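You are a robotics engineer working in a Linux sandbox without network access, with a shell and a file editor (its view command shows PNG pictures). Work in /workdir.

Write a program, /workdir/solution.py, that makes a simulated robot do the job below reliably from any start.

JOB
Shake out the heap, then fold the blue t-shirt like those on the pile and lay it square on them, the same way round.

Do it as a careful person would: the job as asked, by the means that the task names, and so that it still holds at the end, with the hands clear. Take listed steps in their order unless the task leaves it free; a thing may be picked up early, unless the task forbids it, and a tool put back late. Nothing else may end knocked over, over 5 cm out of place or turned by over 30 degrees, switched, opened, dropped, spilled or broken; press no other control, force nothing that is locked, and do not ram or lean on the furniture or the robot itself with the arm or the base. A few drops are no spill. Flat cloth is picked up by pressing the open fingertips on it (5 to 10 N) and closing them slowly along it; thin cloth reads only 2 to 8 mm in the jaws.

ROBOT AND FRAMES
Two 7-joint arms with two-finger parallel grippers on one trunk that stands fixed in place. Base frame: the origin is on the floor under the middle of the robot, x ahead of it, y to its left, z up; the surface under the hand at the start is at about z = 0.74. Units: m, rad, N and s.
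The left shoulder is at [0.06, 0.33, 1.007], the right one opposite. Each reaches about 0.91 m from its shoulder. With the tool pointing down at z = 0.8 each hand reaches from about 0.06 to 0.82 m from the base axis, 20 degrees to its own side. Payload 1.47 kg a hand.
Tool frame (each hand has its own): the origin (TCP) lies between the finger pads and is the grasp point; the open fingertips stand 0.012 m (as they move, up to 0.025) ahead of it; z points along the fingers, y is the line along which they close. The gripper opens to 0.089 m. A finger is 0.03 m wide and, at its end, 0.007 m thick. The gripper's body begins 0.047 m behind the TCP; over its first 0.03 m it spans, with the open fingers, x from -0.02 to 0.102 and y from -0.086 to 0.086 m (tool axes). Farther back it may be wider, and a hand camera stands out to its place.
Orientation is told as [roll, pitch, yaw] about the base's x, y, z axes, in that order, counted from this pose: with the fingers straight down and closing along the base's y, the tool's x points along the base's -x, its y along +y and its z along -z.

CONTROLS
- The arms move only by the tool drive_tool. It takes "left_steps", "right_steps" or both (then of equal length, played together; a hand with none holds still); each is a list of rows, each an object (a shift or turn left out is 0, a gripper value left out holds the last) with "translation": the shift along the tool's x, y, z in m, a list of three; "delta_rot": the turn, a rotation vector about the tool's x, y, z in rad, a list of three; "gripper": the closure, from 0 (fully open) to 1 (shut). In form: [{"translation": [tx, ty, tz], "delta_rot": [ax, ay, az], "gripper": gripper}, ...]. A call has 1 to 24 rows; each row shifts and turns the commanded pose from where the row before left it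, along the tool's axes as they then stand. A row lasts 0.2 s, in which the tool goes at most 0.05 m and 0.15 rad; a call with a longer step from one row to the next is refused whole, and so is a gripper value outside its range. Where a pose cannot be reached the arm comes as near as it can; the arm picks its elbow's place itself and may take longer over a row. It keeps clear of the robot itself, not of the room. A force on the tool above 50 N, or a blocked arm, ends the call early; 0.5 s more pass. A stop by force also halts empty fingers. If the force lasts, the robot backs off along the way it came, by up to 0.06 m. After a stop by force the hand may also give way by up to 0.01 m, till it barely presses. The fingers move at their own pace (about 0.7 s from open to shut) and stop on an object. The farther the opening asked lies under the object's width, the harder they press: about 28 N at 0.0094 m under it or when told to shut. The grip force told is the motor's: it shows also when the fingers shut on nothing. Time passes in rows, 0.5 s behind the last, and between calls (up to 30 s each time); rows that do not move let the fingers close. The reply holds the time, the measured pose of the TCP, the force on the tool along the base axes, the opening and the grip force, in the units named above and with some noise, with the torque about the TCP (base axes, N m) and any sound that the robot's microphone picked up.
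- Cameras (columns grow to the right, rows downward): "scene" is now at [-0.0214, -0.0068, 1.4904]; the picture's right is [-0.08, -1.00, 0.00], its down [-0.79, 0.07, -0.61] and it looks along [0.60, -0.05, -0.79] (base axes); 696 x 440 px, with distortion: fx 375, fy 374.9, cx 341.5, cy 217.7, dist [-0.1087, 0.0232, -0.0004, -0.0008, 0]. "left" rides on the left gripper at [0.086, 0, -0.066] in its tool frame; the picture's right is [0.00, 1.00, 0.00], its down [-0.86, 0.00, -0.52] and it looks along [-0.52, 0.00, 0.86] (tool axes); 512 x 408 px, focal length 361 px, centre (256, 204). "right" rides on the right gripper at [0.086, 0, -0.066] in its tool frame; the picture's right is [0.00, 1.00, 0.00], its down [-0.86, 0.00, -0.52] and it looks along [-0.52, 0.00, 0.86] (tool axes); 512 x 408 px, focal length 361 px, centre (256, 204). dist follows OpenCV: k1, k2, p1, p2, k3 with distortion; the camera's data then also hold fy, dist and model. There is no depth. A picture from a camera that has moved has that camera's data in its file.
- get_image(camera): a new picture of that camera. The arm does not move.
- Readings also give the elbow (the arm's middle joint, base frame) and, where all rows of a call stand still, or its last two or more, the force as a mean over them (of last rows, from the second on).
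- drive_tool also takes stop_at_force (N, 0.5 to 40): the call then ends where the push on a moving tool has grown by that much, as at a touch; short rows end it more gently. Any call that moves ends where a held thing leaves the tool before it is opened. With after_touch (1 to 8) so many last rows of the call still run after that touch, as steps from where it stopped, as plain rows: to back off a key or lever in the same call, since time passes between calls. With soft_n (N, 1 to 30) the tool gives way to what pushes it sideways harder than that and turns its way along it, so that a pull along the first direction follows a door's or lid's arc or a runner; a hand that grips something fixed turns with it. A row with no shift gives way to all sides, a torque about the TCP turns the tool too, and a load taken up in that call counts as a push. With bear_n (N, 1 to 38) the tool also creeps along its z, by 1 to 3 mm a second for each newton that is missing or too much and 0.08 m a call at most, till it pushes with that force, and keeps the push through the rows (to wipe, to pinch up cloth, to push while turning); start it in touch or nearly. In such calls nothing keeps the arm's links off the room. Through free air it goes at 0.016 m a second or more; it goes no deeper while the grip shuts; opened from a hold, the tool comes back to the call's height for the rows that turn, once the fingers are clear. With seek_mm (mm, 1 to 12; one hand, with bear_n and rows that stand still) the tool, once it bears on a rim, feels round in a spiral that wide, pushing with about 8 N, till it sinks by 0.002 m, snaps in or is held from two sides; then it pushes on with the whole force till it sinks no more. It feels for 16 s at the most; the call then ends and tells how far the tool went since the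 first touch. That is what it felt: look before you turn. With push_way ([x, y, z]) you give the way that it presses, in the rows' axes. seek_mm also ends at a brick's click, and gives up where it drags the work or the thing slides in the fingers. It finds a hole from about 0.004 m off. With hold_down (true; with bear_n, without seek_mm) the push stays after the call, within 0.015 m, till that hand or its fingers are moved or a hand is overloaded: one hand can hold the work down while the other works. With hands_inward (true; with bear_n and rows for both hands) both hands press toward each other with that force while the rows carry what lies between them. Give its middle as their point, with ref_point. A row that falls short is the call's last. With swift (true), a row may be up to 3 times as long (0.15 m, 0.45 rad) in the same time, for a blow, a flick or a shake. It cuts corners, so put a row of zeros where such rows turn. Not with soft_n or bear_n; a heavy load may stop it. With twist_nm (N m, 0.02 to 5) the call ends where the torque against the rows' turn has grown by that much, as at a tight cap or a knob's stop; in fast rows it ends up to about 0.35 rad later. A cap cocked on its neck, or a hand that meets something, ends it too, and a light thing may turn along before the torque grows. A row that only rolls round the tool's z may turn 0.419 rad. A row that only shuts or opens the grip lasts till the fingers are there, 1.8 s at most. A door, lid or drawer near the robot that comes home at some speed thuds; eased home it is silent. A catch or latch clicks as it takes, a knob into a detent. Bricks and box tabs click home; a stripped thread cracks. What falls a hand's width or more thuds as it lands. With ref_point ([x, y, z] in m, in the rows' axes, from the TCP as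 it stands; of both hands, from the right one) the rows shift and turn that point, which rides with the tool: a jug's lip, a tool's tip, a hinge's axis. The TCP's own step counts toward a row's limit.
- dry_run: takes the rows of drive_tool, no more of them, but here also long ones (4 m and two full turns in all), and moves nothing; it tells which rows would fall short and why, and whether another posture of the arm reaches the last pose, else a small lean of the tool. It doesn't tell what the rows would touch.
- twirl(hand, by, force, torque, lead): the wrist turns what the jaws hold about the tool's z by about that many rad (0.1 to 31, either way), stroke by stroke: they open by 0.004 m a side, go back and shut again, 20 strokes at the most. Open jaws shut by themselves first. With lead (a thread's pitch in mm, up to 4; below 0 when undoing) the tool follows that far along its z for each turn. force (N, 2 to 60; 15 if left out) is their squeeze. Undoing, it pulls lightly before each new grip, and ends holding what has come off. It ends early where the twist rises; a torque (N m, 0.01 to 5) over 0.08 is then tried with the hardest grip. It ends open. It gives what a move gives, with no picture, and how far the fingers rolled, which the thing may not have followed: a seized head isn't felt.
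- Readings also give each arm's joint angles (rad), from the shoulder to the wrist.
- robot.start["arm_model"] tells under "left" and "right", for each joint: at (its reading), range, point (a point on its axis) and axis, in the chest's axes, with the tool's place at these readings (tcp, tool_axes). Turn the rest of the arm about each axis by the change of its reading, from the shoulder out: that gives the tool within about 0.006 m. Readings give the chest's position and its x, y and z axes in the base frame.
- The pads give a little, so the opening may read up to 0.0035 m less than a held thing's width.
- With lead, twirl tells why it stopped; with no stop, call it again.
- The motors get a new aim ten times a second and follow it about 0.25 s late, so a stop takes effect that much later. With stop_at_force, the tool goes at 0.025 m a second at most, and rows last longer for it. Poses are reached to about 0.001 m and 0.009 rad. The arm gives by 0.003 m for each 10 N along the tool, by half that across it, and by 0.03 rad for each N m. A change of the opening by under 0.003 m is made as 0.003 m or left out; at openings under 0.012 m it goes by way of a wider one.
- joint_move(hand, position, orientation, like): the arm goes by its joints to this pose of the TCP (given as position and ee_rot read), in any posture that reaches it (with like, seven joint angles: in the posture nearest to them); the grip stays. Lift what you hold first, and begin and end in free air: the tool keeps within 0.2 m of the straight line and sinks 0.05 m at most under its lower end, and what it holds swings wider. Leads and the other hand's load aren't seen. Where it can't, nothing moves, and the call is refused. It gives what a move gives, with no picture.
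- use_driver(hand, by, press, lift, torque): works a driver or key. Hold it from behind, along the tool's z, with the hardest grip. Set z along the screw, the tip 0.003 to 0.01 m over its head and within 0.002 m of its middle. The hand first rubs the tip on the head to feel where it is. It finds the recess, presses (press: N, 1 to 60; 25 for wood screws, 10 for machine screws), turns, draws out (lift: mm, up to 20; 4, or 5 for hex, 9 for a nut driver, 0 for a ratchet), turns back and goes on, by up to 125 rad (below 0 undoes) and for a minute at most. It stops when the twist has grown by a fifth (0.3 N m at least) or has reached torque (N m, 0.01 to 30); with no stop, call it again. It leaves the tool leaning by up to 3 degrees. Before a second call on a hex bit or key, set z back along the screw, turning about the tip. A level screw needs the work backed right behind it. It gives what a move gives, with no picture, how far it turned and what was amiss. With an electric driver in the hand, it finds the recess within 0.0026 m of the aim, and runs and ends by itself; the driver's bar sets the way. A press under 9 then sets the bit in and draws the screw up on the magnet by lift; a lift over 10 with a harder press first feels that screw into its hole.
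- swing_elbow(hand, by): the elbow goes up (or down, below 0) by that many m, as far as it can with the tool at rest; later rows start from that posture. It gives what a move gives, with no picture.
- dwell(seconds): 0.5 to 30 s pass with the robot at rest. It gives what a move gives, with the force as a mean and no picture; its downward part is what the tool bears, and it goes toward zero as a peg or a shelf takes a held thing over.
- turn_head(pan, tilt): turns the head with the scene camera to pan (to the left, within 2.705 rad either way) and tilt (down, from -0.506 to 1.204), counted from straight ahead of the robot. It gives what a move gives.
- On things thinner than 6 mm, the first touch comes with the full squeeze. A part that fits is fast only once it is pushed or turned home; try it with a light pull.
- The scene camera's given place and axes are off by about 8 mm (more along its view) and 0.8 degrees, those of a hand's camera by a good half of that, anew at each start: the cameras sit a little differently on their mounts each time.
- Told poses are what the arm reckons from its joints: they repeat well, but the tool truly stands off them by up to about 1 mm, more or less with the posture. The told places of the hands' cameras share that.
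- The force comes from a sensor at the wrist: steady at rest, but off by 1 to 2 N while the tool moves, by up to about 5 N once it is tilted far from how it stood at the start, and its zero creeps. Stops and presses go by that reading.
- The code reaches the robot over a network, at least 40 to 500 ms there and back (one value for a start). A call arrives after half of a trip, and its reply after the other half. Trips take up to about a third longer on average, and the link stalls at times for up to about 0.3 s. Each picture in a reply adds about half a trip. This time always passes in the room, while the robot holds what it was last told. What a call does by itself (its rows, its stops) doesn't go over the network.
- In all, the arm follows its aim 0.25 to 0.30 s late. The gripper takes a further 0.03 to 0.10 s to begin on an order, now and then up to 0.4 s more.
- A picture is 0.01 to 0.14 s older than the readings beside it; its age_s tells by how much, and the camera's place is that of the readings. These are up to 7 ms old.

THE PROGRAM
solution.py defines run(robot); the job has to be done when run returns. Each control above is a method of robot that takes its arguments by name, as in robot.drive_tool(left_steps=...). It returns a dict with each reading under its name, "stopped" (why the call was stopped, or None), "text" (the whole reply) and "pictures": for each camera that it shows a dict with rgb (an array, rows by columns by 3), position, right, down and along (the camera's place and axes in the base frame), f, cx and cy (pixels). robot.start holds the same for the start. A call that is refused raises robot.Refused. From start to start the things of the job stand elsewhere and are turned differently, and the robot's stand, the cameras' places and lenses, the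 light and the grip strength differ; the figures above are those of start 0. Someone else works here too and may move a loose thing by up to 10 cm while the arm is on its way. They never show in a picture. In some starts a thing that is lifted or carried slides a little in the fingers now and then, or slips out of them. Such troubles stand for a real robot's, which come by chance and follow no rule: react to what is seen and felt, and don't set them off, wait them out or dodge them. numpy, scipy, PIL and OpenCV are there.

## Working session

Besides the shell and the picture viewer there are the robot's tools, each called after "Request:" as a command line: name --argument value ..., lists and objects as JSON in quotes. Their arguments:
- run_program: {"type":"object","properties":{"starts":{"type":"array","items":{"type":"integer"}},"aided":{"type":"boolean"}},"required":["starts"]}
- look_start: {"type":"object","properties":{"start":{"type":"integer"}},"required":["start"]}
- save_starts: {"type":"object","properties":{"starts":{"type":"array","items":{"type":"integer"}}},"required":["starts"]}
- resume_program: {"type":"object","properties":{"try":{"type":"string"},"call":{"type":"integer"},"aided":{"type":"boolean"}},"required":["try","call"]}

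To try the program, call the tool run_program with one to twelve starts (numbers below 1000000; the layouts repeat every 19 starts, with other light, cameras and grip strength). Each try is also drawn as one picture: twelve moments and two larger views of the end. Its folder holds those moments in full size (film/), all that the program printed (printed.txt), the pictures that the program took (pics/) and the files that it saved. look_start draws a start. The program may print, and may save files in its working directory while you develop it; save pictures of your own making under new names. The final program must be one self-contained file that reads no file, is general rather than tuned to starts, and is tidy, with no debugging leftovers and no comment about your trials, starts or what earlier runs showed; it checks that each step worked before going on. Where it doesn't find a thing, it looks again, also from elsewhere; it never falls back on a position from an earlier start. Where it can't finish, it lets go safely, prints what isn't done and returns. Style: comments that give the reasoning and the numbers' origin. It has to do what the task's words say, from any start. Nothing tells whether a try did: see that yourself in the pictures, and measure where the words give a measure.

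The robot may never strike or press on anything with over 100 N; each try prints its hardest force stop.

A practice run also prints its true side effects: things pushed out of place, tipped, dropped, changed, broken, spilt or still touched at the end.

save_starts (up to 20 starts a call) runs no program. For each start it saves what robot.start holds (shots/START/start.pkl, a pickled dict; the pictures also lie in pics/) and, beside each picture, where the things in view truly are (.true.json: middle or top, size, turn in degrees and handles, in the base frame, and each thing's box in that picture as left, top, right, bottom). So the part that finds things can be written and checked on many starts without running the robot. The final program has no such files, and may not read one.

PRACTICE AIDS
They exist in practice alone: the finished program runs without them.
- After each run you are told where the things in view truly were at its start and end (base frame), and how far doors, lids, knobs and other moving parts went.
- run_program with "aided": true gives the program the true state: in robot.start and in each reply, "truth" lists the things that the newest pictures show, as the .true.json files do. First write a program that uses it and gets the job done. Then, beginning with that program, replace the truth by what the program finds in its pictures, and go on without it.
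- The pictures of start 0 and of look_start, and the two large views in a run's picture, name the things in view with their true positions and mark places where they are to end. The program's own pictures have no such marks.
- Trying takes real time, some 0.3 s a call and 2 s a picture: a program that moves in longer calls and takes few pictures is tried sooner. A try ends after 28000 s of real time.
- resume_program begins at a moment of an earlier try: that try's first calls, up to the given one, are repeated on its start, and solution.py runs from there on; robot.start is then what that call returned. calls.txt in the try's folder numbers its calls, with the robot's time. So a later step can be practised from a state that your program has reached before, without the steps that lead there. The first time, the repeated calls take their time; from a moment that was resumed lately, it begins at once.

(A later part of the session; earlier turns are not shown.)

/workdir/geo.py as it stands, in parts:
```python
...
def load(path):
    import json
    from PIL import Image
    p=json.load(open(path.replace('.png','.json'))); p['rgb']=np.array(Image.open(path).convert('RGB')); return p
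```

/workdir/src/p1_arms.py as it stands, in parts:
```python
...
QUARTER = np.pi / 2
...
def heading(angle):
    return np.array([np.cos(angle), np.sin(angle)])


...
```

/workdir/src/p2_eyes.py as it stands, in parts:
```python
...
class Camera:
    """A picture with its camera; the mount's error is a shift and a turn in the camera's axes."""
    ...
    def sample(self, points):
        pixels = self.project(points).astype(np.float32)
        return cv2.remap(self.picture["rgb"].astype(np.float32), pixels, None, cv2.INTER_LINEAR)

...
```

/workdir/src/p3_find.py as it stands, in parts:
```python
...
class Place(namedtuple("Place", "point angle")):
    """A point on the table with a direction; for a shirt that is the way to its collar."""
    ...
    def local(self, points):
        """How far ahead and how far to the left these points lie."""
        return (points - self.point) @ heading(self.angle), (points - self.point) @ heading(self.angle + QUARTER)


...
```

Request:
run_program --starts '[0,1,2,4,5,6,7,11,13,14,15,17]' --aided true

```text
start 0: the program ran to its end; ended at 185 s after 74 calls; force stops 0; side effects: none; picture: runs/027_start0/film.png
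truly, at the start (base frame, m): blue t-shirt middle [0.54, -0.007, 0.775], its own corners (two of the hem, then the upper outer ends) [[0.538, -0.072, 0.741], [0.515, -0.007, 0.741], [0.593, 0.087, 0.741], [0.585, -0.001, 0.741]], the middle of its top edge [0.567, -0.002, 0.816], 17% lying open; folded blue t-shirt middle [0.559, -0.37, 0.78], turned -113.0 degrees; folded blue t-shirt middle [0.57, -0.367, 0.759], turned -115.0 degrees; shirt board middle [0.566, -0.37, 0.744], turned -114.0 degrees
truly, at the end (base frame, m): blue t-shirt middle [0.538, -0.363, 0.802], its own corners (two of the hem, then the upper outer ends) [[0.691, -0.361, 0.795], [0.628, -0.465, 0.792], [0.533, -0.358, 0.791], [0.542, -0.37, 0.792]], the middle of its top edge [0.639, -0.402, 0.796], 33% lying open; folded blue t-shirt middle [0.559, -0.37, 0.78], turned -113.0 degrees; folded blue t-shirt middle [0.57, -0.367, 0.759], turned -115.0 degrees; shirt board middle [0.566, -0.37, 0.744], turned -114.0 degrees

start 1: the program ran to its end; ended at 197 s after 74 calls; force stops 0; side effects: none; picture: runs/027_start1/film.png
truly, at the start (base frame, m): blue t-shirt middle [0.546, 0.014, 0.775], its own corners (two of the hem, then the upper outer ends) [[0.593, -0.032, 0.741], [0.529, -0.004, 0.741], [0.512, 0.116, 0.741], [0.572, 0.051, 0.741]], the middle of its top edge [0.56, 0.037, 0.816], 17% lying open; folded blue t-shirt middle [0.45, -0.347, 0.78], turned -102.0 degrees; folded blue t-shirt middle [0.46, -0.35, 0.759], turned -104.0 degrees; shirt board middle [0.456, -0.346, 0.744], turned -103.0 degrees
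truly, at the end (base frame, m): blue t-shirt middle [0.44, -0.34, 0.804], its own corners (two of the hem, then the upper outer ends) [[0.573, -0.32, 0.792], [0.544, -0.418, 0.792], [0.459, -0.305, 0.792], [0.445, -0.347, 0.796]], the middle of its top edge [0.543, -0.37, 0.802], 30% lying open; folded blue t-shirt middle [0.45, -0.347, 0.78], turned -102.0 degrees; folded blue t-shirt middle [0.46, -0.35, 0.759], turned -104.0 degrees; shirt board middle [0.456, -0.346, 0.744], turned -103.0 degrees

start 2: the program ran to its end; ended at 148 s after 68 calls; force stops 0; side effects: none; picture: runs/027_start2/film.png
truly, at the start (base frame, m): blue t-shirt middle [0.643, -0.052, 0.775], its own corners (two of the hem, then the upper outer ends) [[0.672, -0.11, 0.741], [0.621, -0.064, 0.741], [0.643, 0.056, 0.741], [0.679, -0.025, 0.741]], the middle of its top edge [0.663, -0.034, 0.816], 17% lying open; folded blue t-shirt middle [0.552, -0.362, 0.78], turned -90.0 degrees; folded blue t-shirt middle [0.56, -0.359, 0.759], turned -93.0 degrees
truly, at the end (base frame, m): blue t-shirt middle [0.741, 0.036, 0.744], its own corners (two of the hem, then the upper outer ends) [[0.892, -0.131, 0.75], [0.886, 0.2, 0.75], [0.616, 0.287, 0.745], [0.634, -0.229, 0.743]], the middle of its top edge [0.531, 0.029, 0.742], 84% lying open; folded blue t-shirt middle [0.552, -0.362, 0.78], turned -90.0 degrees; folded blue t-shirt middle [0.56, -0.359, 0.759], turned -93.0 degrees; shirt board middle [0.557, -0.359, 0.744], turned -92.0 degrees

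start 4: the program ran to its end; ended at 180 s after 74 calls; force stops 0; side effects: none; picture: runs/027_start4/film.png
truly, at the start (base frame, m): blue t-shirt middle [0.413, -0.01, 0.775], its own corners (two of the hem, then the upper outer ends) [[0.43, -0.073, 0.741], [0.39, -0.016, 0.741], [0.437, 0.096, 0.741], [0.455, 0.009, 0.741]], the middle of its top edge [0.437, 0.003, 0.816], 17% lying open; folded blue t-shirt middle [0.431, -0.336, 0.78], turned -97.0 degrees; folded blue t-shirt middle [0.44, -0.339, 0.759], turned -99.0 degrees; shirt board middle [0.436, -0.334, 0.744], turned -98.0 degrees
truly, at the end (base frame, m): blue t-shirt middle [0.424, -0.33, 0.805], its own corners (two of the hem, then the upper outer ends) [[0.547, -0.294, 0.8], [0.529, -0.399, 0.792], [0.442, -0.302, 0.791], [0.428, -0.346, 0.796]], the middle of its top edge [0.535, -0.35, 0.797], 29% lying open; folded blue t-shirt middle [0.431, -0.336, 0.78], turned -97.0 degrees; folded blue t-shirt middle [0.44, -0.339, 0.759], turned -99.0 degrees; shirt board middle [0.436, -0.334, 0.744], turned -98.0 degrees

start 5: the program ran to its end; ended at 217 s after 89 calls; force stops 0; side effects: none; picture: runs/027_start5/film.png
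truly, at the start (base frame, m): blue t-shirt middle [0.529, -0.112, 0.775], its own corners (two of the hem, then the upper outer ends) [[0.559, -0.17, 0.741], [0.507, -0.123, 0.741], [0.529, -0.004, 0.741], [0.565, -0.084, 0.741]], the middle of its top edge [0.549, -0.094, 0.816], 17% lying open; folded blue t-shirt middle [0.425, -0.427, 0.78], turned -98.0 degrees; folded blue t-shirt middle [0.434, -0.431, 0.759], turned -100.0 degrees; shirt board middle [0.431, -0.425, 0.744], turned -99.0 degrees
truly, at the end (base frame, m): blue t-shirt middle [0.413, -0.428, 0.801], its own corners (two of the hem, then the upper outer ends) [[0.532, -0.377, 0.801], [0.521, -0.48, 0.792], [0.416, -0.424, 0.791], [0.421, -0.426, 0.798]], the middle of its top edge [0.522, -0.435, 0.796], 33% lying open; folded blue t-shirt middle [0.426, -0.428, 0.78], turned -96.0 degrees; folded blue t-shirt middle [0.436, -0.431, 0.759], turned -99.0 degrees; shirt board middle [0.432, -0.426, 0.744], turned -98.0 degrees

start 6: the program crashed; ended at 226 s after 75 calls; force stops 0; side effects: class board was pushed out of place; picture: runs/027_start6/film.png
truly, at the start (base frame, m): blue t-shirt middle [0.549, -0.273, 0.775], its own corners (two of the hem, then the upper outer ends) [[0.574, -0.333, 0.741], [0.526, -0.283, 0.741], [0.558, -0.166, 0.741], [0.587, -0.249, 0.741]], the middle of its top edge [0.571, -0.257, 0.816], 17% lying open; folded blue t-shirt middle [0.437, -0.57, 0.78], turned -94.0 degrees; folded blue t-shirt middle [0.447, -0.57, 0.759], turned -97.0 degrees; shirt board middle [0.443, -0.567, 0.744], turned -95.0 degrees
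truly, at the end (base frame, m): blue t-shirt middle [0.434, -0.359, 0.803], its own corners (two of the hem, then the upper outer ends) [[0.575, -0.285, 0.807], [0.53, -0.391, 0.792], [0.441, -0.354, 0.794], [0.44, -0.387, 0.803]], the middle of its top edge [0.545, -0.36, 0.798], 31% lying open; folded blue t-shirt middle [0.454, -0.361, 0.78], turned -94.0 degrees; folded blue t-shirt middle [0.463, -0.362, 0.759], turned -96.0 degrees; shirt board middle [0.46, -0.359, 0.744], turned -95.0 degrees
Traceback (most recent call last):
  File "solution.py", line 742, in work
    self.fold_onto_pile(*packet)
    ~~~~~~~~~~~~~~~~~~~^^^^^^^^^
  File "solution.py", line 727, in fold_onto_pile
    self.release()
    ~~~~~~~~~~~~^^
  File "solution.py", line 520, in release
    self.arms.move(self.raised(hands, height + 0.05), self.raised(hands, height + 0.17))
    ~~~~~~~~~~~~~~^^^^^^^^^^^^^^^^^^^^^^^^^^^^^^^^^^^^^^^^^^^^^^^^^^^^^^^^^^^^^^^^^^^^^^
  File "solution.py", line 160, in move
    raise Setback(reply["stopped"] or "a hand fell short of its goal")
<run_path>.Setback: a hand fell short of its goal

During handling of the above exception, another exception occurred:

Traceback (most recent call last):
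  File "solution.py", line 773, in run
    job.work()
    ~~~~~~~~^^
  File "solution.py", line 750, in work
    self.put_down()
    ~~~~~~~~~~~~~^^
  File "solution.py", line 760, in put_down
    self.arms.move(self.raised(HANDS, max(0.2, *(self.arms.pose[hand].tip[2] - self.table for hand in HANDS))))
    ~~~~~~~~~~~~~~^^^^^^^^^^^^^^^^^^^^^^^^^^^^^^^^^^^^^^^^^^^^^^^^^^^^^^^^^^^^^^^^^^^^^^^^^^^^^^^^^^^^^^^^^^^^^
  File "solution.py", line 160, in move
    raise Setback(reply["stopped"] or "a hand fell short of its goal")
<run_path>.Setback: a hand fell short of its goal

start 7: the program ran to its end; ended at 223 s after 89 calls; force stops 0; side effects: none; picture: runs/027_start7/film.png
truly, at the start (base frame, m): blue t-shirt middle [0.651, -0.083, 0.775], its own corners (two of the hem, then the upper outer ends) [[0.672, -0.144, 0.741], [0.628, -0.091, 0.741], [0.666, 0.024, 0.741], [0.691, -0.061, 0.741]], the middle of its top edge [0.674, -0.068, 0.816], 17% lying open; folded blue t-shirt middle [0.544, -0.357, 0.78], turned -85.0 degrees; folded blue t-shirt middle [0.556, -0.349, 0.759], turned -88.0 degrees; shirt board middle [0.549, -0.354, 0.744], turned -87.0 degrees
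truly, at the end (base frame, m): blue t-shirt middle [0.523, -0.361, 0.804], its own corners (two of the hem, then the upper outer ends) [[0.657, -0.291, 0.79], [0.646, -0.375, 0.792], [0.521, -0.326, 0.791], [0.528, -0.368, 0.795]], the middle of its top edge [0.63, -0.36, 0.798], 29% lying open; folded blue t-shirt middle [0.544, -0.36, 0.78], turned -85.0 degrees; folded blue t-shirt middle [0.557, -0.351, 0.759], turned -87.0 degrees; shirt board middle [0.549, -0.356, 0.744], turned -86.0 degrees

start 11: the program ran to its end; ended at 148 s after 68 calls; force stops 0; side effects: none; picture: runs/027_start11/film.png
truly, at the start (base frame, m): blue t-shirt middle [0.535, -0.099, 0.775], its own corners (two of the hem, then the upper outer ends) [[0.557, -0.16, 0.741], [0.512, -0.107, 0.741], [0.55, 0.008, 0.741], [0.575, -0.077, 0.741]], the middle of its top edge [0.558, -0.084, 0.816], 17% lying open; folded blue t-shirt middle [0.469, -0.439, 0.78], turned -72.0 degrees; folded blue t-shirt middle [0.478, -0.426, 0.759], turned -74.0 degrees; shirt board middle [0.474, -0.435, 0.744], turned -73.0 degrees
truly, at the end (base frame, m): blue t-shirt middle [0.738, 0.068, 0.747], its own corners (two of the hem, then the upper outer ends) [[0.884, -0.091, 0.746], [0.878, 0.217, 0.746], [0.699, 0.205, 0.741], [0.677, -0.116, 0.743]], the middle of its top edge [0.528, 0.073, 0.742], 71% lying open; folded blue t-shirt middle [0.469, -0.439, 0.78], turned -72.0 degrees; folded blue t-shirt middle [0.478, -0.426, 0.759], turned -74.0 degrees; shirt board middle [0.474, -0.435, 0.744], turned -73.0 degrees

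start 13: the program ran to its end; ended at 184 s after 74 calls; force stops 0; side effects: none; picture: runs/027_start13/film.png
truly, at the start (base frame, m): blue t-shirt middle [0.586, -0.084, 0.775], its own corners (two of the hem, then the upper outer ends) [[0.614, -0.143, 0.741], [0.564, -0.094, 0.741], [0.59, 0.024, 0.741], [0.623, -0.058, 0.741]], the middle of its top edge [0.607, -0.066, 0.816], 17% lying open; folded blue t-shirt middle [0.493, -0.367, 0.78], turned -95.0 degrees; folded blue t-shirt middle [0.502, -0.368, 0.759], turned -97.0 degrees; shirt board middle [0.499, -0.365, 0.744], turned -96.0 degrees
truly, at the end (base frame, m): blue t-shirt middle [0.473, -0.365, 0.802], its own corners (two of the hem, then the upper outer ends) [[0.623, -0.313, 0.79], [0.574, -0.401, 0.792], [0.477, -0.356, 0.791], [0.483, -0.393, 0.8]], the middle of its top edge [0.586, -0.371, 0.798], 31% lying open; folded blue t-shirt middle [0.493, -0.367, 0.78], turned -95.0 degrees; folded blue t-shirt middle [0.502, -0.368, 0.759], turned -97.0 degrees; shirt board middle [0.499, -0.365, 0.744], turned -96.0 degrees

start 14: the program ran to its end; ended at 193 s after 74 calls; force stops 0; side effects: none; picture: runs/027_start14/film.png
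truly, at the start (base frame, m): blue t-shirt middle [0.563, 0.158, 0.775], its own corners (two of the hem, then the upper outer ends) [[0.583, 0.096, 0.741], [0.54, 0.15, 0.741], [0.582, 0.264, 0.741], [0.604, 0.179, 0.741]], the middle of its top edge [0.587, 0.172, 0.816], 17% lying open; folded blue t-shirt middle [0.47, -0.216, 0.78], turned -100.0 degrees; folded blue t-shirt middle [0.479, -0.22, 0.759], turned -102.0 degrees; shirt board middle [0.475, -0.214, 0.744], turned -101.0 degrees
truly, at the end (base frame, m): blue t-shirt middle [0.451, -0.213, 0.803], its own corners (two of the hem, then the upper outer ends) [[0.576, -0.198, 0.792], [0.549, -0.305, 0.792], [0.453, -0.183, 0.791], [0.471, -0.21, 0.803]], the middle of its top edge [0.564, -0.24, 0.797], 31% lying open

start 15: the program crashed; ended at 182 s after 73 calls; force stops 0; side effects: class board was pushed out of place; class tee is still touched; picture: runs/027_start15/film.png
truly, at the start (base frame, m): blue t-shirt middle [0.572, -0.01, 0.775], its own corners (two of the hem, then the upper outer ends) [[0.598, -0.069, 0.741], [0.549, -0.02, 0.741], [0.577, 0.098, 0.741], [0.609, 0.016, 0.741]], the middle of its top edge [0.593, 0.007, 0.816], 17% lying open; folded blue t-shirt middle [0.474, -0.378, 0.78], turned -67.0 degrees; folded blue t-shirt middle [0.482, -0.368, 0.759], turned -70.0 degrees; shirt board middle [0.478, -0.373, 0.744], turned -68.0 degrees
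truly, at the end (base frame, m): blue t-shirt middle [0.515, 0.103, 0.791], its own corners (two of the hem, then the upper outer ends) [[0.576, 0.044, 0.811], [0.477, 0.011, 0.742], [0.316, 0.074, 0.745], [0.592, 0.079, 0.752]], the middle of its top edge [0.558, -0.002, 0.786], 27% lying open; folded blue t-shirt middle [0.44, -0.302, 0.78], turned -66.0 degrees; folded blue t-shirt middle [0.448, -0.293, 0.759], turned -68.0 degrees; shirt board middle [0.444, -0.297, 0.744], turned -67.0 degrees
Traceback (most recent call last):
  File "solution.py", line 742, in work
    self.fold_onto_pile(*packet)
    ~~~~~~~~~~~~~~~~~~~^^^^^^^^^
  File "solution.py", line 724, in fold_onto_pile
    self.arms.move(*(self.over_pile(self.pile, offsets, *station) for station in SWEEP), step=0.04)
    ~~~~~~~~~~~~~~^^^^^^^^^^^^^^^^^^^^^^^^^^^^^^^^^^^^^^^^^^^^^^^^^^^^^^^^^^^^^^^^^^^^^^^^^^^^^^^^^
  File "solution.py", line 160, in move
    raise Setback(reply["stopped"] or "a hand fell short of its goal")
<run_path>.Setback: a hand fell short of its goal

During handling of the above exception, another exception occurred:

Traceback (most recent call last):
  File "solution.py", line 773, in run
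    job.work()
    ~~~~~~~~^^
  File "solution.py", line 750, in work
    self.put_down()
    ~~~~~~~~~~~~~^^
  File "solution.py", line 762, in put_down
    return self.lay(min(self.span(), 0.5), 0.32)
           ~~~~~~~~^^^^^^^^^^^^^^^^^^^^^^^^^^^^^
  File "solution.py", line 594, in lay
    self.arms.move(self.abreast(start, top + 0.05, span), *(self.abreast(x, height, span) for x, height in line),
    ~~~~~~~~~~~~~~^^^^^^^^^^^^^^^^^^^^^^^^^^^^^^^^^^^^^^^^^^^^^^^^^^^^^^^^^^^^^^^^^^^^^^^^^^^^^^^^^^^^^^^^^^^^^^^
  File "solution.py", line 160, in move
    raise Setback(reply["stopped"] or "a hand fell short of its goal")
<run_path>.Setback: a hand fell short of its goal

start 17: the program ran to its end; ended at 169 s after 77 calls; force stops 0; side effects: none; picture: runs/027_start17/film.png
truly, at the start (base frame, m): blue t-shirt middle [0.639, 0.185, 0.775], its own corners (two of the hem, then the upper outer ends) [[0.653, 0.121, 0.741], [0.615, 0.179, 0.741], [0.666, 0.289, 0.741], [0.681, 0.202, 0.741]], the middle of its top edge [0.663, 0.197, 0.816], 17% lying open; folded blue t-shirt middle [0.579, -0.185, 0.78], turned -75.0 degrees; folded blue t-shirt middle [0.59, -0.172, 0.759], turned -78.0 degrees; shirt board middle [0.584, -0.181, 0.744], turned -77.0 degrees
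truly, at the end (base frame, m): blue t-shirt middle [0.755, 0.196, 0.75], its own corners (two of the hem, then the upper outer ends) [[0.658, 0.098, 0.742], [0.644, 0.354, 0.752], [0.691, 0.341, 0.772], [0.766, 0.052, 0.741]], the middle of its top edge [0.643, 0.211, 0.75], 45% lying open
```

```bash
cd /workdir; cat st.py zoom.py lib.py; for s in 0 1 2 4 5 6 7 11 13 14 15 17; do echo == $s; grep -E "STATE|SETBACK|taut|print share|slope|halved|PUSH|FINAL|!!|line " runs/027_start$s/log.txt | cut -c1-200; done
```

```text
import sys,glob,re
from PIL import Image,ImageDraw
# st.py run scale [starts] [first:last] : the looks of each start, one row each
run,sc=sys.argv[1],float(sys.argv[2])
ds=sorted(glob.glob(f'/workdir/runs/{run}_start*'),key=lambda d:int(d.split('start')[-1]))
if len(sys.argv)>3 and sys.argv[3]!='-': ds=[d for d in ds if d.split('start')[-1] in sys.argv[3].split(',')]
ims=[]
for d in ds:
    try: i=Image.open(d+'/steps.png')
    except Exception: continue
    if len(sys.argv)>4:
        n=i.width//430; a,b=[int(v) if v else None for v in sys.argv[4].split(':')]; r=range(n)[a:b]; i=i.crop((430*r.start,0,430*r.stop,360))
    if i.width==0: continue
    i=i.resize((int(i.width*sc),int(i.height*sc)),Image.LANCZOS); ImageDraw.Draw(i).text((3,i.height-14),d.split('_')[-1],fill=(0,255,255)); ims.append(i)
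w=max(i.width for i in ims); c=max(1,1900//w); h=ims[0].height
W=Image.new('RGB',(w*min(c,len(ims)),h*((len(ims)+c-1)//c)))
for k,i in enumerate(ims): W.paste(i,((k%c)*w,(k//c)*h))
W.save('/workdir/pics/s.png'); print(W.size)
import sys
from lib import *
# zoom.py res half files... : calibrated top views round the shirt
res,half=float(sys.argv[1]),float(sys.argv[2]); T=[]
for f in sys.argv[3:]:
    d,v,o,t=get(f); c=o.middle; n=int(2*half/res)
    X,Y=np.meshgrid(c[0]+half-res*np.arange(n),c[1]+half-res*np.arange(n),indexing='ij')
    im=np.clip(v.camera.sample(np.dstack([X,Y,np.full_like(X,v.z)]))*170/v.table_colour[1],0,255).astype(np.uint8)
    if t:
        for q,col in zip(t['own_corners']+[t['neck']],[(255,128,0),(255,128,0),(0,255,0),(0,255,0),(255,0,255)]): cv2.circle(im,(int((c[1]+half-q[1])/res),int((c[0]+half-q[0])/res)),3,col,-1)
    cv2.putText(im,f[5:].replace('start','').replace('.pkl',''),(3,14),0,0.5,(255,255,255),1); T.append(im)
k=max(1,1700//n); k=min(k,len(T)); T+=[T[0]*0]*(-len(T)%k)
Image.fromarray(np.vstack([np.hstack(T[i:i+k]) for i in range(0,len(T),k)])).save('pics/s.png')
import pickle,glob,numpy as np,cv2,time
from PIL import Image
exec(''.join(open('/workdir/src/'+f).read() for f in ('p1_arms.py','p2_eyes.py','p3_find.py')))
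def get(f):
    d=pickle.load(open(f,'rb')); cam=Camera(d['pic'],d['err']); v=View(cam,d['table']+0.005); pile=Place(*d['pile'])
    free=~v.covered_by(pile,d['table'],0.05,0.015)&(GRID[...,0]>d['near']-0.03); P=pieces(v.cloth&free)
    t=[t for t in d['truth'] or [] if t['name']=='blue t-shirt']
    return d,v,Outline(P[0]) if P else None,t[0] if t else None
== 0
  line [ 0.517 -0.359] -23.5 W [0.187 0.188 0.189 0.189 0.185 0.177 0.145 0.139 0.142 0.141 0.141]
STATE area 0.033 hem 0.62
   !! stopped in row 2 (left hand): the force on the tool changed by as much as was asked; the commanded pose now lies on the row's line, as far along as the tool got []
  taut 0.449 -> 0.482
  line [ 0.517 -0.359] -23.5 W [0.338 0.355 0.357 0.361 0.363 0.363 0.364 0.364 0.363 0.361 0.36 ]
  slope 16.5 offset 0.441
STATE area 0.134 hem 1.0
   !! stopped in row 1 (left hand): the force on the tool changed by as much as was asked; the commanded pose now lies on the row's line, as far along as the tool got []
  taut 0.295 -> 0.298
  print share 0.35
  halved? slope 3.8 crease -0.251 len 0.435 rough 0.0021 ang -177.8
  line [ 0.517 -0.358] -23.5 W [0.336 0.339 0.343 0.348 0.358 0.366 0.373 0.381 0.353 0.357 0.368]
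  slope -31.8 offset 0.416
  line [0.699 0.034] -177.8 W [0.33  0.33  0.333 0.333 0.333 0.333 0.333 0.333 0.333 0.335 0.335]
  slope -1.0 offset 0.005
  halved? slope -1.3 crease -0.034 len 0.25 rough 0.0012 ang -91.1
FINAL
== 1
  line [ 0.397 -0.35 ] -12.1 W [0.025 0.118]
STATE area 0.034 hem 0.6
   !! stopped in row 2 (left hand): the force on the tool changed by as much as was asked; the commanded pose now lies on the row's line, as far along as the tool got []
  taut 0.444 -> 0.482
  line [ 0.397 -0.35 ] -12.0 W []
STATE area 0.121 hem 1.0
   !! stopped in row 1 (left hand): the force on the tool changed by as much as was asked; the commanded pose now lies on the row's line, as far along as the tool got []
  taut 0.294 -> 0.29
  print share 0.3
  halved? slope -4.0 crease -0.242 len 0.429 rough 0.0018 ang -182.8
  line [ 0.397 -0.35 ] -12.0 W []
  line [0.698 0.058] -182.8 W [0.336 0.336 0.336 0.338 0.338 0.338 0.338 0.338 0.338 0.338 0.338]
  slope 1.4 offset 0.009
  halved? slope -2.3 crease -0.035 len 0.251 rough 0.0005 ang -92.5
FINAL
== 2
  line [ 0.503 -0.384] -1.0 W []
STATE area 0.035 hem 0.63
   !! stopped in row 1 (right hand): the force on the tool changed by as much as was asked; the commanded pose now lies on the row's line, as far along as the tool got []
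   !! stopped in row 2 (left hand): the force on the tool changed by as much as was asked; the commanded pose now lies on the row's line, as far along as the tool got []
  taut 0.438 -> 0.484
  line [ 0.503 -0.384] -0.9 W []
STATE area 0.125 hem 1.0
   !! stopped in row 1 (left hand): the force on the tool changed by as much as was asked; the commanded pose now lies on the row's line, as far along as the tool got []
  taut 0.298 -> 0.294
  print share 0.28
  halved? slope -1.5 crease -0.245 len 0.433 rough 0.0009 ang -179.4
  line [ 0.503 -0.384] -1.0 W []
  line [0.707 0.041] -179.4 W [0.338 0.338 0.34  0.34  0.34  0.34  0.34  0.34  0.343 0.34  0.34 ]
  slope 0.2 offset 0.003
SETBACK the right hand cannot reach the cloth
  halved? slope -1.3 crease -0.245 len 0.433 rough 0.001 ang -179.4
  line [ 0.503 -0.384] -1.0 W []
  line [0.707 0.042] -179.4 W [0.338 0.338 0.34  0.34  0.34  0.34  0.34  0.34  0.343 0.34  0.34 ]
  slope 0.2 offset 0.004
SETBACK the right hand cannot reach the cloth
  halved? slope -1.4 crease -0.244 len 0.433 rough 0.0009 ang -179.4
  line [ 0.503 -0.385] -1.0 W []
  line [0.707 0.042] -179.4 W [0.338 0.34  0.34  0.34  0.34  0.34  0.34  0.34  0.343 0.34  0.34 ]
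  slope 0.4 offset 0.003
SETBACK the right hand cannot reach the cloth
  halved? slope -1.4 crease -0.245 len 0.433 rough 0.0009 ang -179.4
  line [ 0.503 -0.385] -0.9 W []
  line [0.707 0.042] -179.4 W [0.338 0.34  0.34  0.34  0.34  0.34  0.34  0.34  0.343 0.34  0.34 ]
  slope 0.4 offset 0.003
SETBACK the right hand cannot reach the cloth
FINAL
== 4
  line [ 0.375 -0.344] -7.6 W [0.056 0.07  0.086 0.094 0.099 0.103 0.159 0.174 0.189]
STATE area 0.032 hem 0.59
   !! stopped in row 2 (right hand): the force on the tool changed by as much as was asked; the commanded pose now lies on the row's line, as far along as the tool got []
  taut 0.449 -> 0.484
  line [ 0.375 -0.344] -7.5 W []
STATE area 0.127 hem 1.0
   !! stopped in row 1 (right hand): the force on the tool changed by as much as was asked; the commanded pose now lies on the row's line, as far along as the tool got []
  taut 0.296 -> 0.289
  print share 0.28
  halved? slope -2.5 crease -0.247 len 0.431 rough 0.0016 ang -184.1
  line [ 0.375 -0.344] -7.6 W []
  line [0.697 0.052] -184.1 W [0.331 0.331 0.331 0.331 0.326 0.326 0.326 0.326 0.324 0.321 0.321]
  slope 4.3 offset 0.01
  halved? slope -1.3 crease -0.045 len 0.25 rough 0.0025 ang -91.4
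FINAL
== 5
  line [ 0.369 -0.442] -8.2 W []
STATE area 0.034 hem 0.61
   !! stopped in row 2 (left hand): the force on the tool changed by as much as was asked; the commanded pose now lies on the row's line, as far along as the tool got []
  taut 0.445 -> 0.484
  line [ 0.369 -0.442] -8.3 W []
STATE area 0.121 hem 1.0
   !! stopped in row 1 (right hand): the force on the tool changed by as much as was asked; the commanded pose now lies on the row's line, as far along as the tool got []
  taut 0.298 -> 0.292
  print share 0.3
  halved? slope -2.6 crease -0.243 len 0.429 rough 0.0014 ang -180.5
  line [ 0.369 -0.442] -8.2 W []
  line [0.69 0.04] -180.5 W [0.338 0.338 0.338 0.338 0.338 0.34  0.34  0.34  0.34  0.34  0.34 ]
  slope -0.5 offset 0.002
  halved? slope 0.0 crease -0.032 len 0.249 rough 0.0007 ang -89.4
PUSH 0.03 Place(point=array([ 0.42508638, -0.42638806]), angle=np.float64(-0.14512513092204754))
PUSHED Place(point=array([ 0.43055096, -0.3828821 ]), angle=np.float64(-0.13403011524485728))
  halved? slope 0.1 crease -0.032 len 0.249 rough 0.0007 ang -89.3
FINAL
FINAL
== 6
  line [ 0.382 -0.596] -4.8 W []
STATE area 0.036 hem 0.61
   !! stopped in row 2 (right hand): the force on the tool changed by as much as was asked; the commanded pose now lies on the row's line, as far along as the tool got []
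  taut 0.449 -> 0.489
  line [ 0.382 -0.596] -4.8 W []
STATE area 0.129 hem 1.0
   !! stopped in row 1 (left hand): the force on the tool changed by as much as was asked; the commanded pose now lies on the row's line, as far along as the tool got []
  taut 0.301 -> 0.293
  print share 0.27
  halved? slope -5.3 crease -0.24 len 0.427 rough 0.0013 ang -181.9
  line [ 0.382 -0.597] -4.8 W []
  line [0.694 0.047] -181.9 W [0.338 0.338 0.338 0.338 0.335 0.335 0.335 0.335 0.338 0.338 0.338]
  slope 0.2 offset 0.007
  halved? slope 1.7 crease -0.037 len 0.254 rough 0.001 ang -86.6
PUSH 0.19 Place(point=array([ 0.43773623, -0.56695553]), angle=np.float64(-0.08391841608104886))
PUSHED Place(point=array([ 0.45436806, -0.36090931]), angle=np.float64(-0.071967669784598))
  halved? slope 1.8 crease -0.037 len 0.254 rough 0.0011 ang -86.6
   !! None ['left hand out of reach, approached as far as the arm can: row 5 (row 5: the arm would meet the other arm; short by 0.034 m and 0.017 rad)']
SETBACK a hand fell short of its goal
   !! None ['left hand out of reach, approached as far as the arm can: row 1 (row 1: the arm would meet the other arm; short by 0.015 m and 0.0 rad)']
== 7
  line [ 0.495 -0.386] 4.2 W []
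STATE area 0.034 hem 0.64
   !! stopped in row 2 (left hand): the force on the tool changed by as much as was asked; the commanded pose now lies on the row's line, as far along as the tool got []
  taut 0.453 -> 0.487
  line [ 0.495 -0.385] 4.0 W []
STATE area 0.146 hem 1.0
   !! stopped in row 1 (right hand): the force on the tool changed by as much as was asked; the commanded pose now lies on the row's line, as far along as the tool got []
  taut 0.299 -> 0.298
  print share 0.32
  halved? slope -2.7 crease -0.237 len 0.424 rough 0.0015 ang -181.8
  line [ 0.495 -0.386] 4.0 W []
  line [0.704 0.061] -181.8 W [0.333 0.335 0.335 0.338 0.338 0.338 0.34  0.34  0.338 0.34  0.34 ]
  slope -1.7 offset 0.006
  halved? slope 0.1 crease -0.031 len 0.247 rough 0.0016 ang -90.5
PUSH 0.04 Place(point=array([ 0.54378331, -0.3564117 ]), angle=np.float64(0.06907550282484701))
PUSHED Place(point=array([ 0.53991324, -0.30272831]), angle=np.float64(0.07583225537653882))
  halved? slope 0.0 crease -0.031 len 0.247 rough 0.0018 ang -90.7
FINAL
FINAL
== 11
  line [ 0.421 -0.492] 18.1 W []
STATE area 0.034 hem 0.61
   !! stopped in row 1 (left hand): the force on the tool changed by as much as was asked; the commanded pose now lies on the row's line, as far along as the tool got []
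   !! stopped in row 2 (left hand): the force on the tool changed by as much as was asked; the commanded pose now lies on the row's line, as far along as the tool got []
  taut 0.447 -> 0.487
  line [ 0.421 -0.493] 18.1 W []
STATE area 0.134 hem 1.0
   !! stopped in row 1 (right hand): the force on the tool changed by as much as was asked; the commanded pose now lies on the row's line, as far along as the tool got []
  taut 0.291 -> 0.289
  print share 0.27
  halved? slope -4.8 crease -0.237 len 0.423 rough 0.0025 ang -180.7
  line [ 0.421 -0.492] 18.0 W []
  line [0.702 0.076] -180.7 W [0.335 0.335 0.335 0.335 0.335 0.333 0.333 0.333 0.33  0.328 0.328]
  slope 1.4 offset 0.005
SETBACK the right hand cannot reach the cloth
  halved? slope -4.5 crease -0.237 len 0.423 rough 0.0025 ang -180.6
  line [ 0.421 -0.493] 18.1 W []
  line [0.702 0.077] -180.6 W [0.335 0.335 0.335 0.335 0.335 0.333 0.333 0.333 0.33  0.328 0.328]
  slope 1.4 offset 0.005
SETBACK the right hand cannot reach the cloth
  halved? slope -4.6 crease -0.238 len 0.424 rough 0.0026 ang -180.6
  line [ 0.421 -0.493] 18.0 W []
  line [0.702 0.076] -180.6 W [0.335 0.335 0.335 0.335 0.335 0.333 0.333 0.333 0.328 0.328 0.328]
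  slope 1.6 offset 0.005
SETBACK the right hand cannot reach the cloth
  halved? slope -4.7 crease -0.238 len 0.423 rough 0.0025 ang -180.6
  line [ 0.421 -0.493] 18.1 W []
  line [0.702 0.076] -180.6 W [0.335 0.335 0.335 0.335 0.335 0.333 0.333 0.333 0.33  0.328 0.328]
  slope 1.4 offset 0.005
SETBACK the right hand cannot reach the cloth
FINAL
== 13
  line [ 0.442 -0.381] -5.4 W []
STATE area 0.034 hem 0.62
   !! stopped in row 2 (left hand): the force on the tool changed by as much as was asked; the commanded pose now lies on the row's line, as far along as the tool got []
  taut 0.446 -> 0.487
  line [ 0.442 -0.381] -5.4 W []
STATE area 0.132 hem 1.0
   !! stopped in row 1 (right hand): the force on the tool changed by as much as was asked; the commanded pose now lies on the row's line, as far along as the tool got []
  taut 0.295 -> 0.292
  print share 0.27
  halved? slope -4.3 crease -0.245 len 0.429 rough 0.0013 ang -181.2
  line [ 0.442 -0.381] -5.3 W []
  line [0.694 0.047] -181.2 W [0.338 0.338 0.338 0.34  0.34  0.338 0.338 0.338 0.338 0.338 0.338]
  slope -0.6 offset 0.004
  halved? slope 2.1 crease -0.042 len 0.249 rough 0.0013 ang -88.7
FINAL
== 14
  line [ 0.416 -0.218] -10.4 W [0.048]
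STATE area 0.034 hem 0.63
   !! stopped in row 1 (left hand): the force on the tool changed by as much as was asked; the commanded pose now lies on the row's line, as far along as the tool got []
   !! stopped in row 2 (right hand): the force on the tool changed by as much as was asked; the commanded pose now lies on the row's line, as far along as the tool got []
  taut 0.454 -> 0.487
  line [ 0.416 -0.218] -10.3 W []
STATE area 0.127 hem 1.0
   !! stopped in row 1 (left hand): the force on the tool changed by as much as was asked; the commanded pose now lies on the row's line, as far along as the tool got []
  taut 0.299 -> 0.302
  print share 0.28
  halved? slope -1.6 crease -0.24 len 0.423 rough 0.0014 ang -181.0
  line [ 0.416 -0.218] -10.4 W []
  line [0.665 0.169] -181.0 W [0.333 0.335 0.335 0.335 0.335 0.333 0.333 0.333 0.333 0.335 0.335]
  slope 1.8 offset 0.01
  halved? slope -3.5 crease -0.042 len 0.251 rough 0.0007 ang -93.0
FINAL
== 15
  line [ 0.428 -0.435] 22.7 W []
STATE area 0.034 hem 0.62
   !! stopped in row 2 (left hand): the force on the tool changed by as much as was asked; the commanded pose now lies on the row's line, as far along as the tool got []
  taut 0.445 -> 0.483
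  line [ 0.428 -0.435] 22.7 W []
STATE area 0.126 hem 1.0
   !! stopped in row 1 (right hand): the force on the tool changed by as much as was asked; the commanded pose now lies on the row's line, as far along as the tool got []
  taut 0.298 -> 0.305
  print share 0.35
  halved? slope -2.1 crease -0.249 len 0.432 rough 0.0017 ang -181.4
  line [ 0.428 -0.435] 22.7 W []
  line [0.676 0.095] -181.4 W [0.33  0.333 0.333 0.333 0.33  0.33  0.33  0.328 0.328 0.328 0.325]
  slope 3.9 offset 0.011
  halved? slope -0.6 crease -0.033 len 0.255 rough 0.0012 ang -90.5
PUSH 0.07 Place(point=array([ 0.47586168, -0.37797135]), angle=np.float64(0.39727631935966423))
PUSHED Place(point=array([ 0.44213068, -0.30145249]), angle=np.float64(0.41357482398762524))
  halved? slope -0.6 crease -0.033 len 0.255 rough 0.0012 ang -90.5
   !! None ['left hand out of reach, approached as far as the arm can: row 10 (row 10: the arm would meet the other arm; short by 0.009 m and 0.035 rad)']
SETBACK a hand fell short of its goal
== 17
  line [ 0.536 -0.222] 14.3 W []
STATE area 0.035 hem 0.63
   !! stopped in row 2 (right hand): the force on the tool changed by as much as was asked; the commanded pose now lies on the row's line, as far along as the tool got []
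  taut 0.446 -> 0.48
  line [ 0.536 -0.222] 14.3 W []
STATE area 0.126 hem 1.0
   !! stopped in row 1 (left hand): the force on the tool changed by as much as was asked; the commanded pose now lies on the row's line, as far along as the tool got []
  taut 0.3 -> 0.301
  print share 0.26
  halved? slope -0.5 crease -0.244 len 0.435 rough 0.0011 ang -178.0
  line [ 0.536 -0.222] 14.3 W []
  line [0.641 0.205] -178.0 W [0.335 0.335 0.338 0.338 0.338 0.338 0.338 0.338 0.338 0.338 0.338]
  slope 1.2 offset 0.006
   !! stopped in row 16 (right hand): the arm was blocked (hand on something outside); the commanded pose is now the measured one ['right hand out of reach, approached as far as the arm can: row 16 (r
SETBACK stopped in row 16 (right hand): the arm was blocked (hand on something outside); the commanded pose is now the measured one
  halved? slope -1.8 crease -0.047 len 0.272 rough 0.004 ang -180.3
SETBACK the left hand cannot reach the cloth
  halved? slope -1.8 crease -0.047 len 0.272 rough 0.0039 ang -180.3
SETBACK the left hand cannot reach the cloth
  halved? slope -1.8 crease -0.047 len 0.272 rough 0.0039 ang -180.3
SETBACK the left hand cannot reach the cloth
FINAL
```

View /workdir/runs/027_start0/film.png

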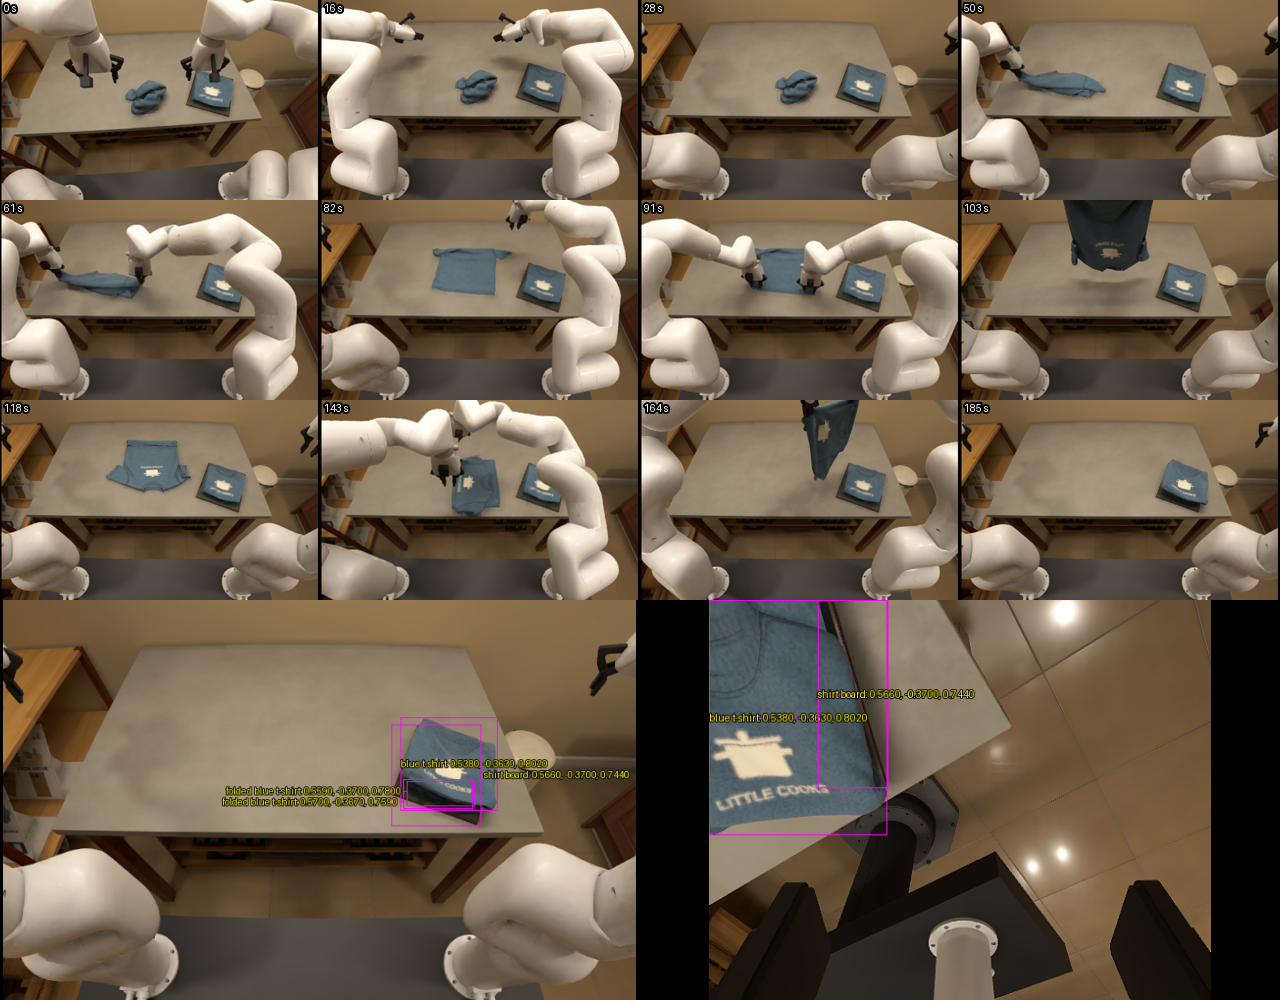

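```bash
cd /workdir; cat > fin.py <<'E'
import sys,glob
from lib import *
# fin.py run [starts] [file]: hand-camera top views in the pile's frame, with the pile's true outline
run=sys.argv[1]; ds=sorted(glob.glob(f'runs/{run}_start*'),key=lambda d:int(d.split('start')[-1]))
if len(sys.argv)>2 and sys.argv[2]!='-': ds=[d for d in ds if d.split('start')[-1] in sys.argv[2].split(',')]
name=sys.argv[3] if len(sys.argv)>3 else 'final0.pkl'
T=[];res=0.001;half=0.19;n=int(2*half/res)
for dd in ds:
    try: d=pickle.load(open(dd+'/'+name,'rb'))
    except Exception: continue
    P=Place(*d['pile']); A,L=np.meshgrid(half-res*np.arange(n),half-res*np.arange(n),indexing='ij')
    XY=P.point+A[...,None]*heading(P.angle)+L[...,None]*heading(P.angle+QUARTER)
    for cam in (Camera(d['hand']),):
        im=cam.sample(np.dstack([XY,np.full_like(A,0.805)])); im=np.clip(im*1.3,0,255).astype(np.uint8)
        a,b=int((half-0.122)/res),int((half-0.1075)/res); cv2.rectangle(im,(b,a),(n-b,n-a),(255,255,0),1)
        for t in d['truth'] or []:
            if t['name']=='blue t-shirt':
                for q,col in zip(t['own_corners']+[t['neck']],[(255,128,0),(255,128,0),(0,255,0),(0,255,0),(255,0,255)]):
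                    a_,l_=P.local(np.array(q[:2])); cv2.circle(im,(int((half-l_)/res),int((half-a_)/res)),3,col,-1)
        cv2.putText(im,dd[5:].replace('start',''),(3,14),0,0.5,(255,255,255),1); T.append(im)
k=min(4,len(T)); T+=[T[0]*0]*(-len(T)%k)
Image.fromarray(np.vstack([np.hstack(T[i:i+k]) for i in range(0,len(T),k)])).save('pics/s.png')
E
python3 fin.py 027 0,1,4,5,7,13,14; python3 - <<'E'
import pickle
d=pickle.load(open('/workdir/runs/027_start0/final0.pkl','rb'))
for t in d['truth']: print(t)
E
```

```text
{'name': 'blue t-shirt', 'centre': [0.538, -0.363, 0.802], 'corners': [[0.397, -0.429, 0.809], [0.621, -0.517, 0.786], [0.712, -0.319, 0.803], [0.497, -0.225, 0.81]], 'top_z': 0.831, 'own_corners': [[0.691, -0.361, 0.795], [0.628, -0.465, 0.792], [0.533, -0.358, 0.791], [0.542, -0.37, 0.792]], 'lies_open': 0.33, 'neck': [0.639, -0.402, 0.796]}
{'name': 'folded blue t-shirt', 'centre': [0.559, -0.37, 0.78], 'size': [0.215, 0.244, 0.021], 'yaw': -113.0, 'tilt': 0, 'foot_top_z': [0.77, 0.79]}
{'name': 'folded blue t-shirt', 'centre': [0.57, -0.367, 0.759], 'size': [0.215, 0.244, 0.021], 'yaw': -115.0, 'tilt': 0, 'foot_top_z': [0.747, 0.771]}
{'name': 'shirt board', 'centre': [0.566, -0.37, 0.744], 'size': [0.23, 0.28, 0.009], 'yaw': -114.0, 'tilt': 0, 'foot_top_z': [0.74, 0.749]}
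```

View /workdir/pics/s.png

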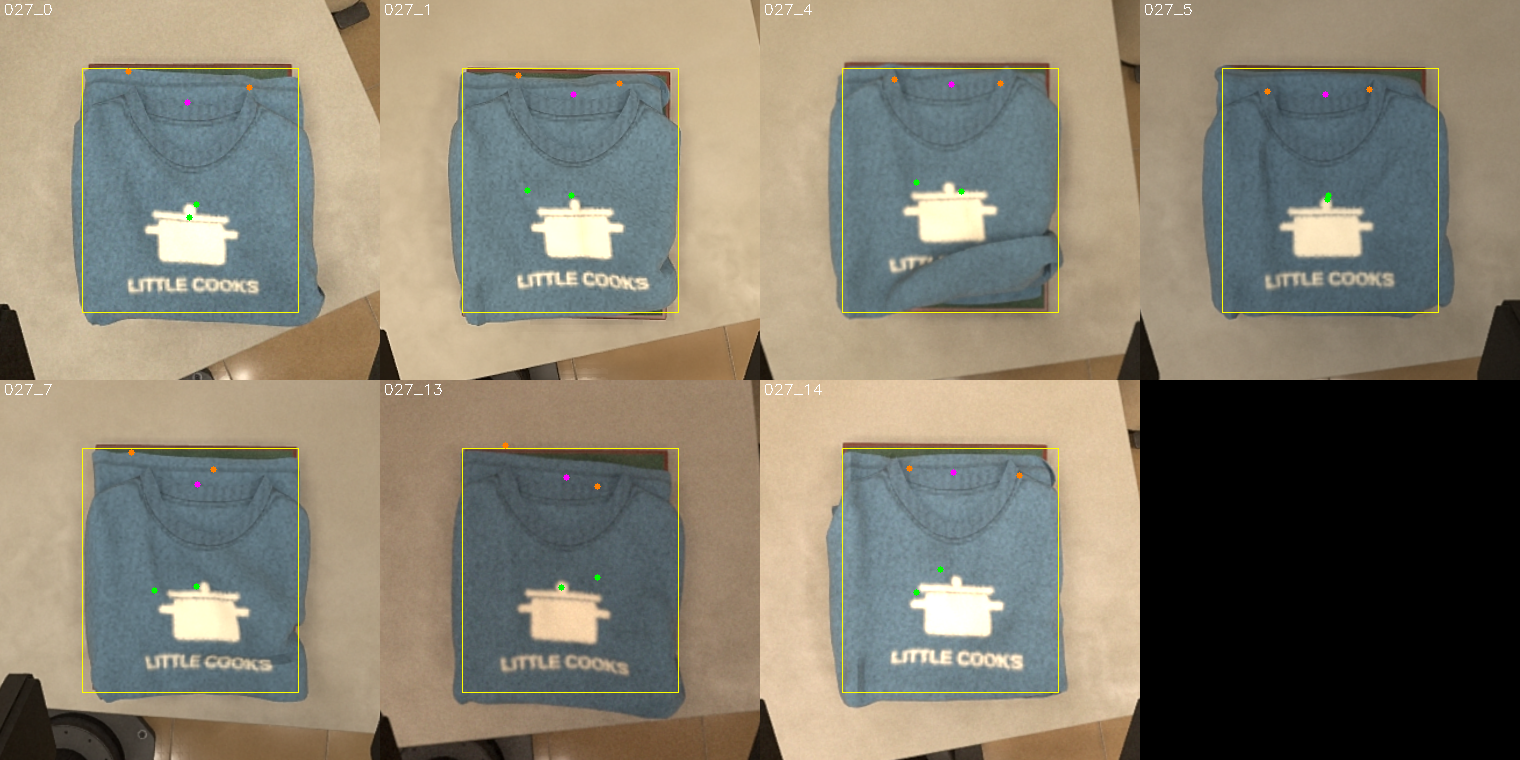

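```bash
cd /workdir; python3 zoom.py 0.0016 0.3 runs/027_start{0,1,4,7}/look02.pkl runs/027_start{0,1,4,7}/look03.pkl runs/027_start{5,13,14,15}/look03.pkl
```

```text
(no output)
```

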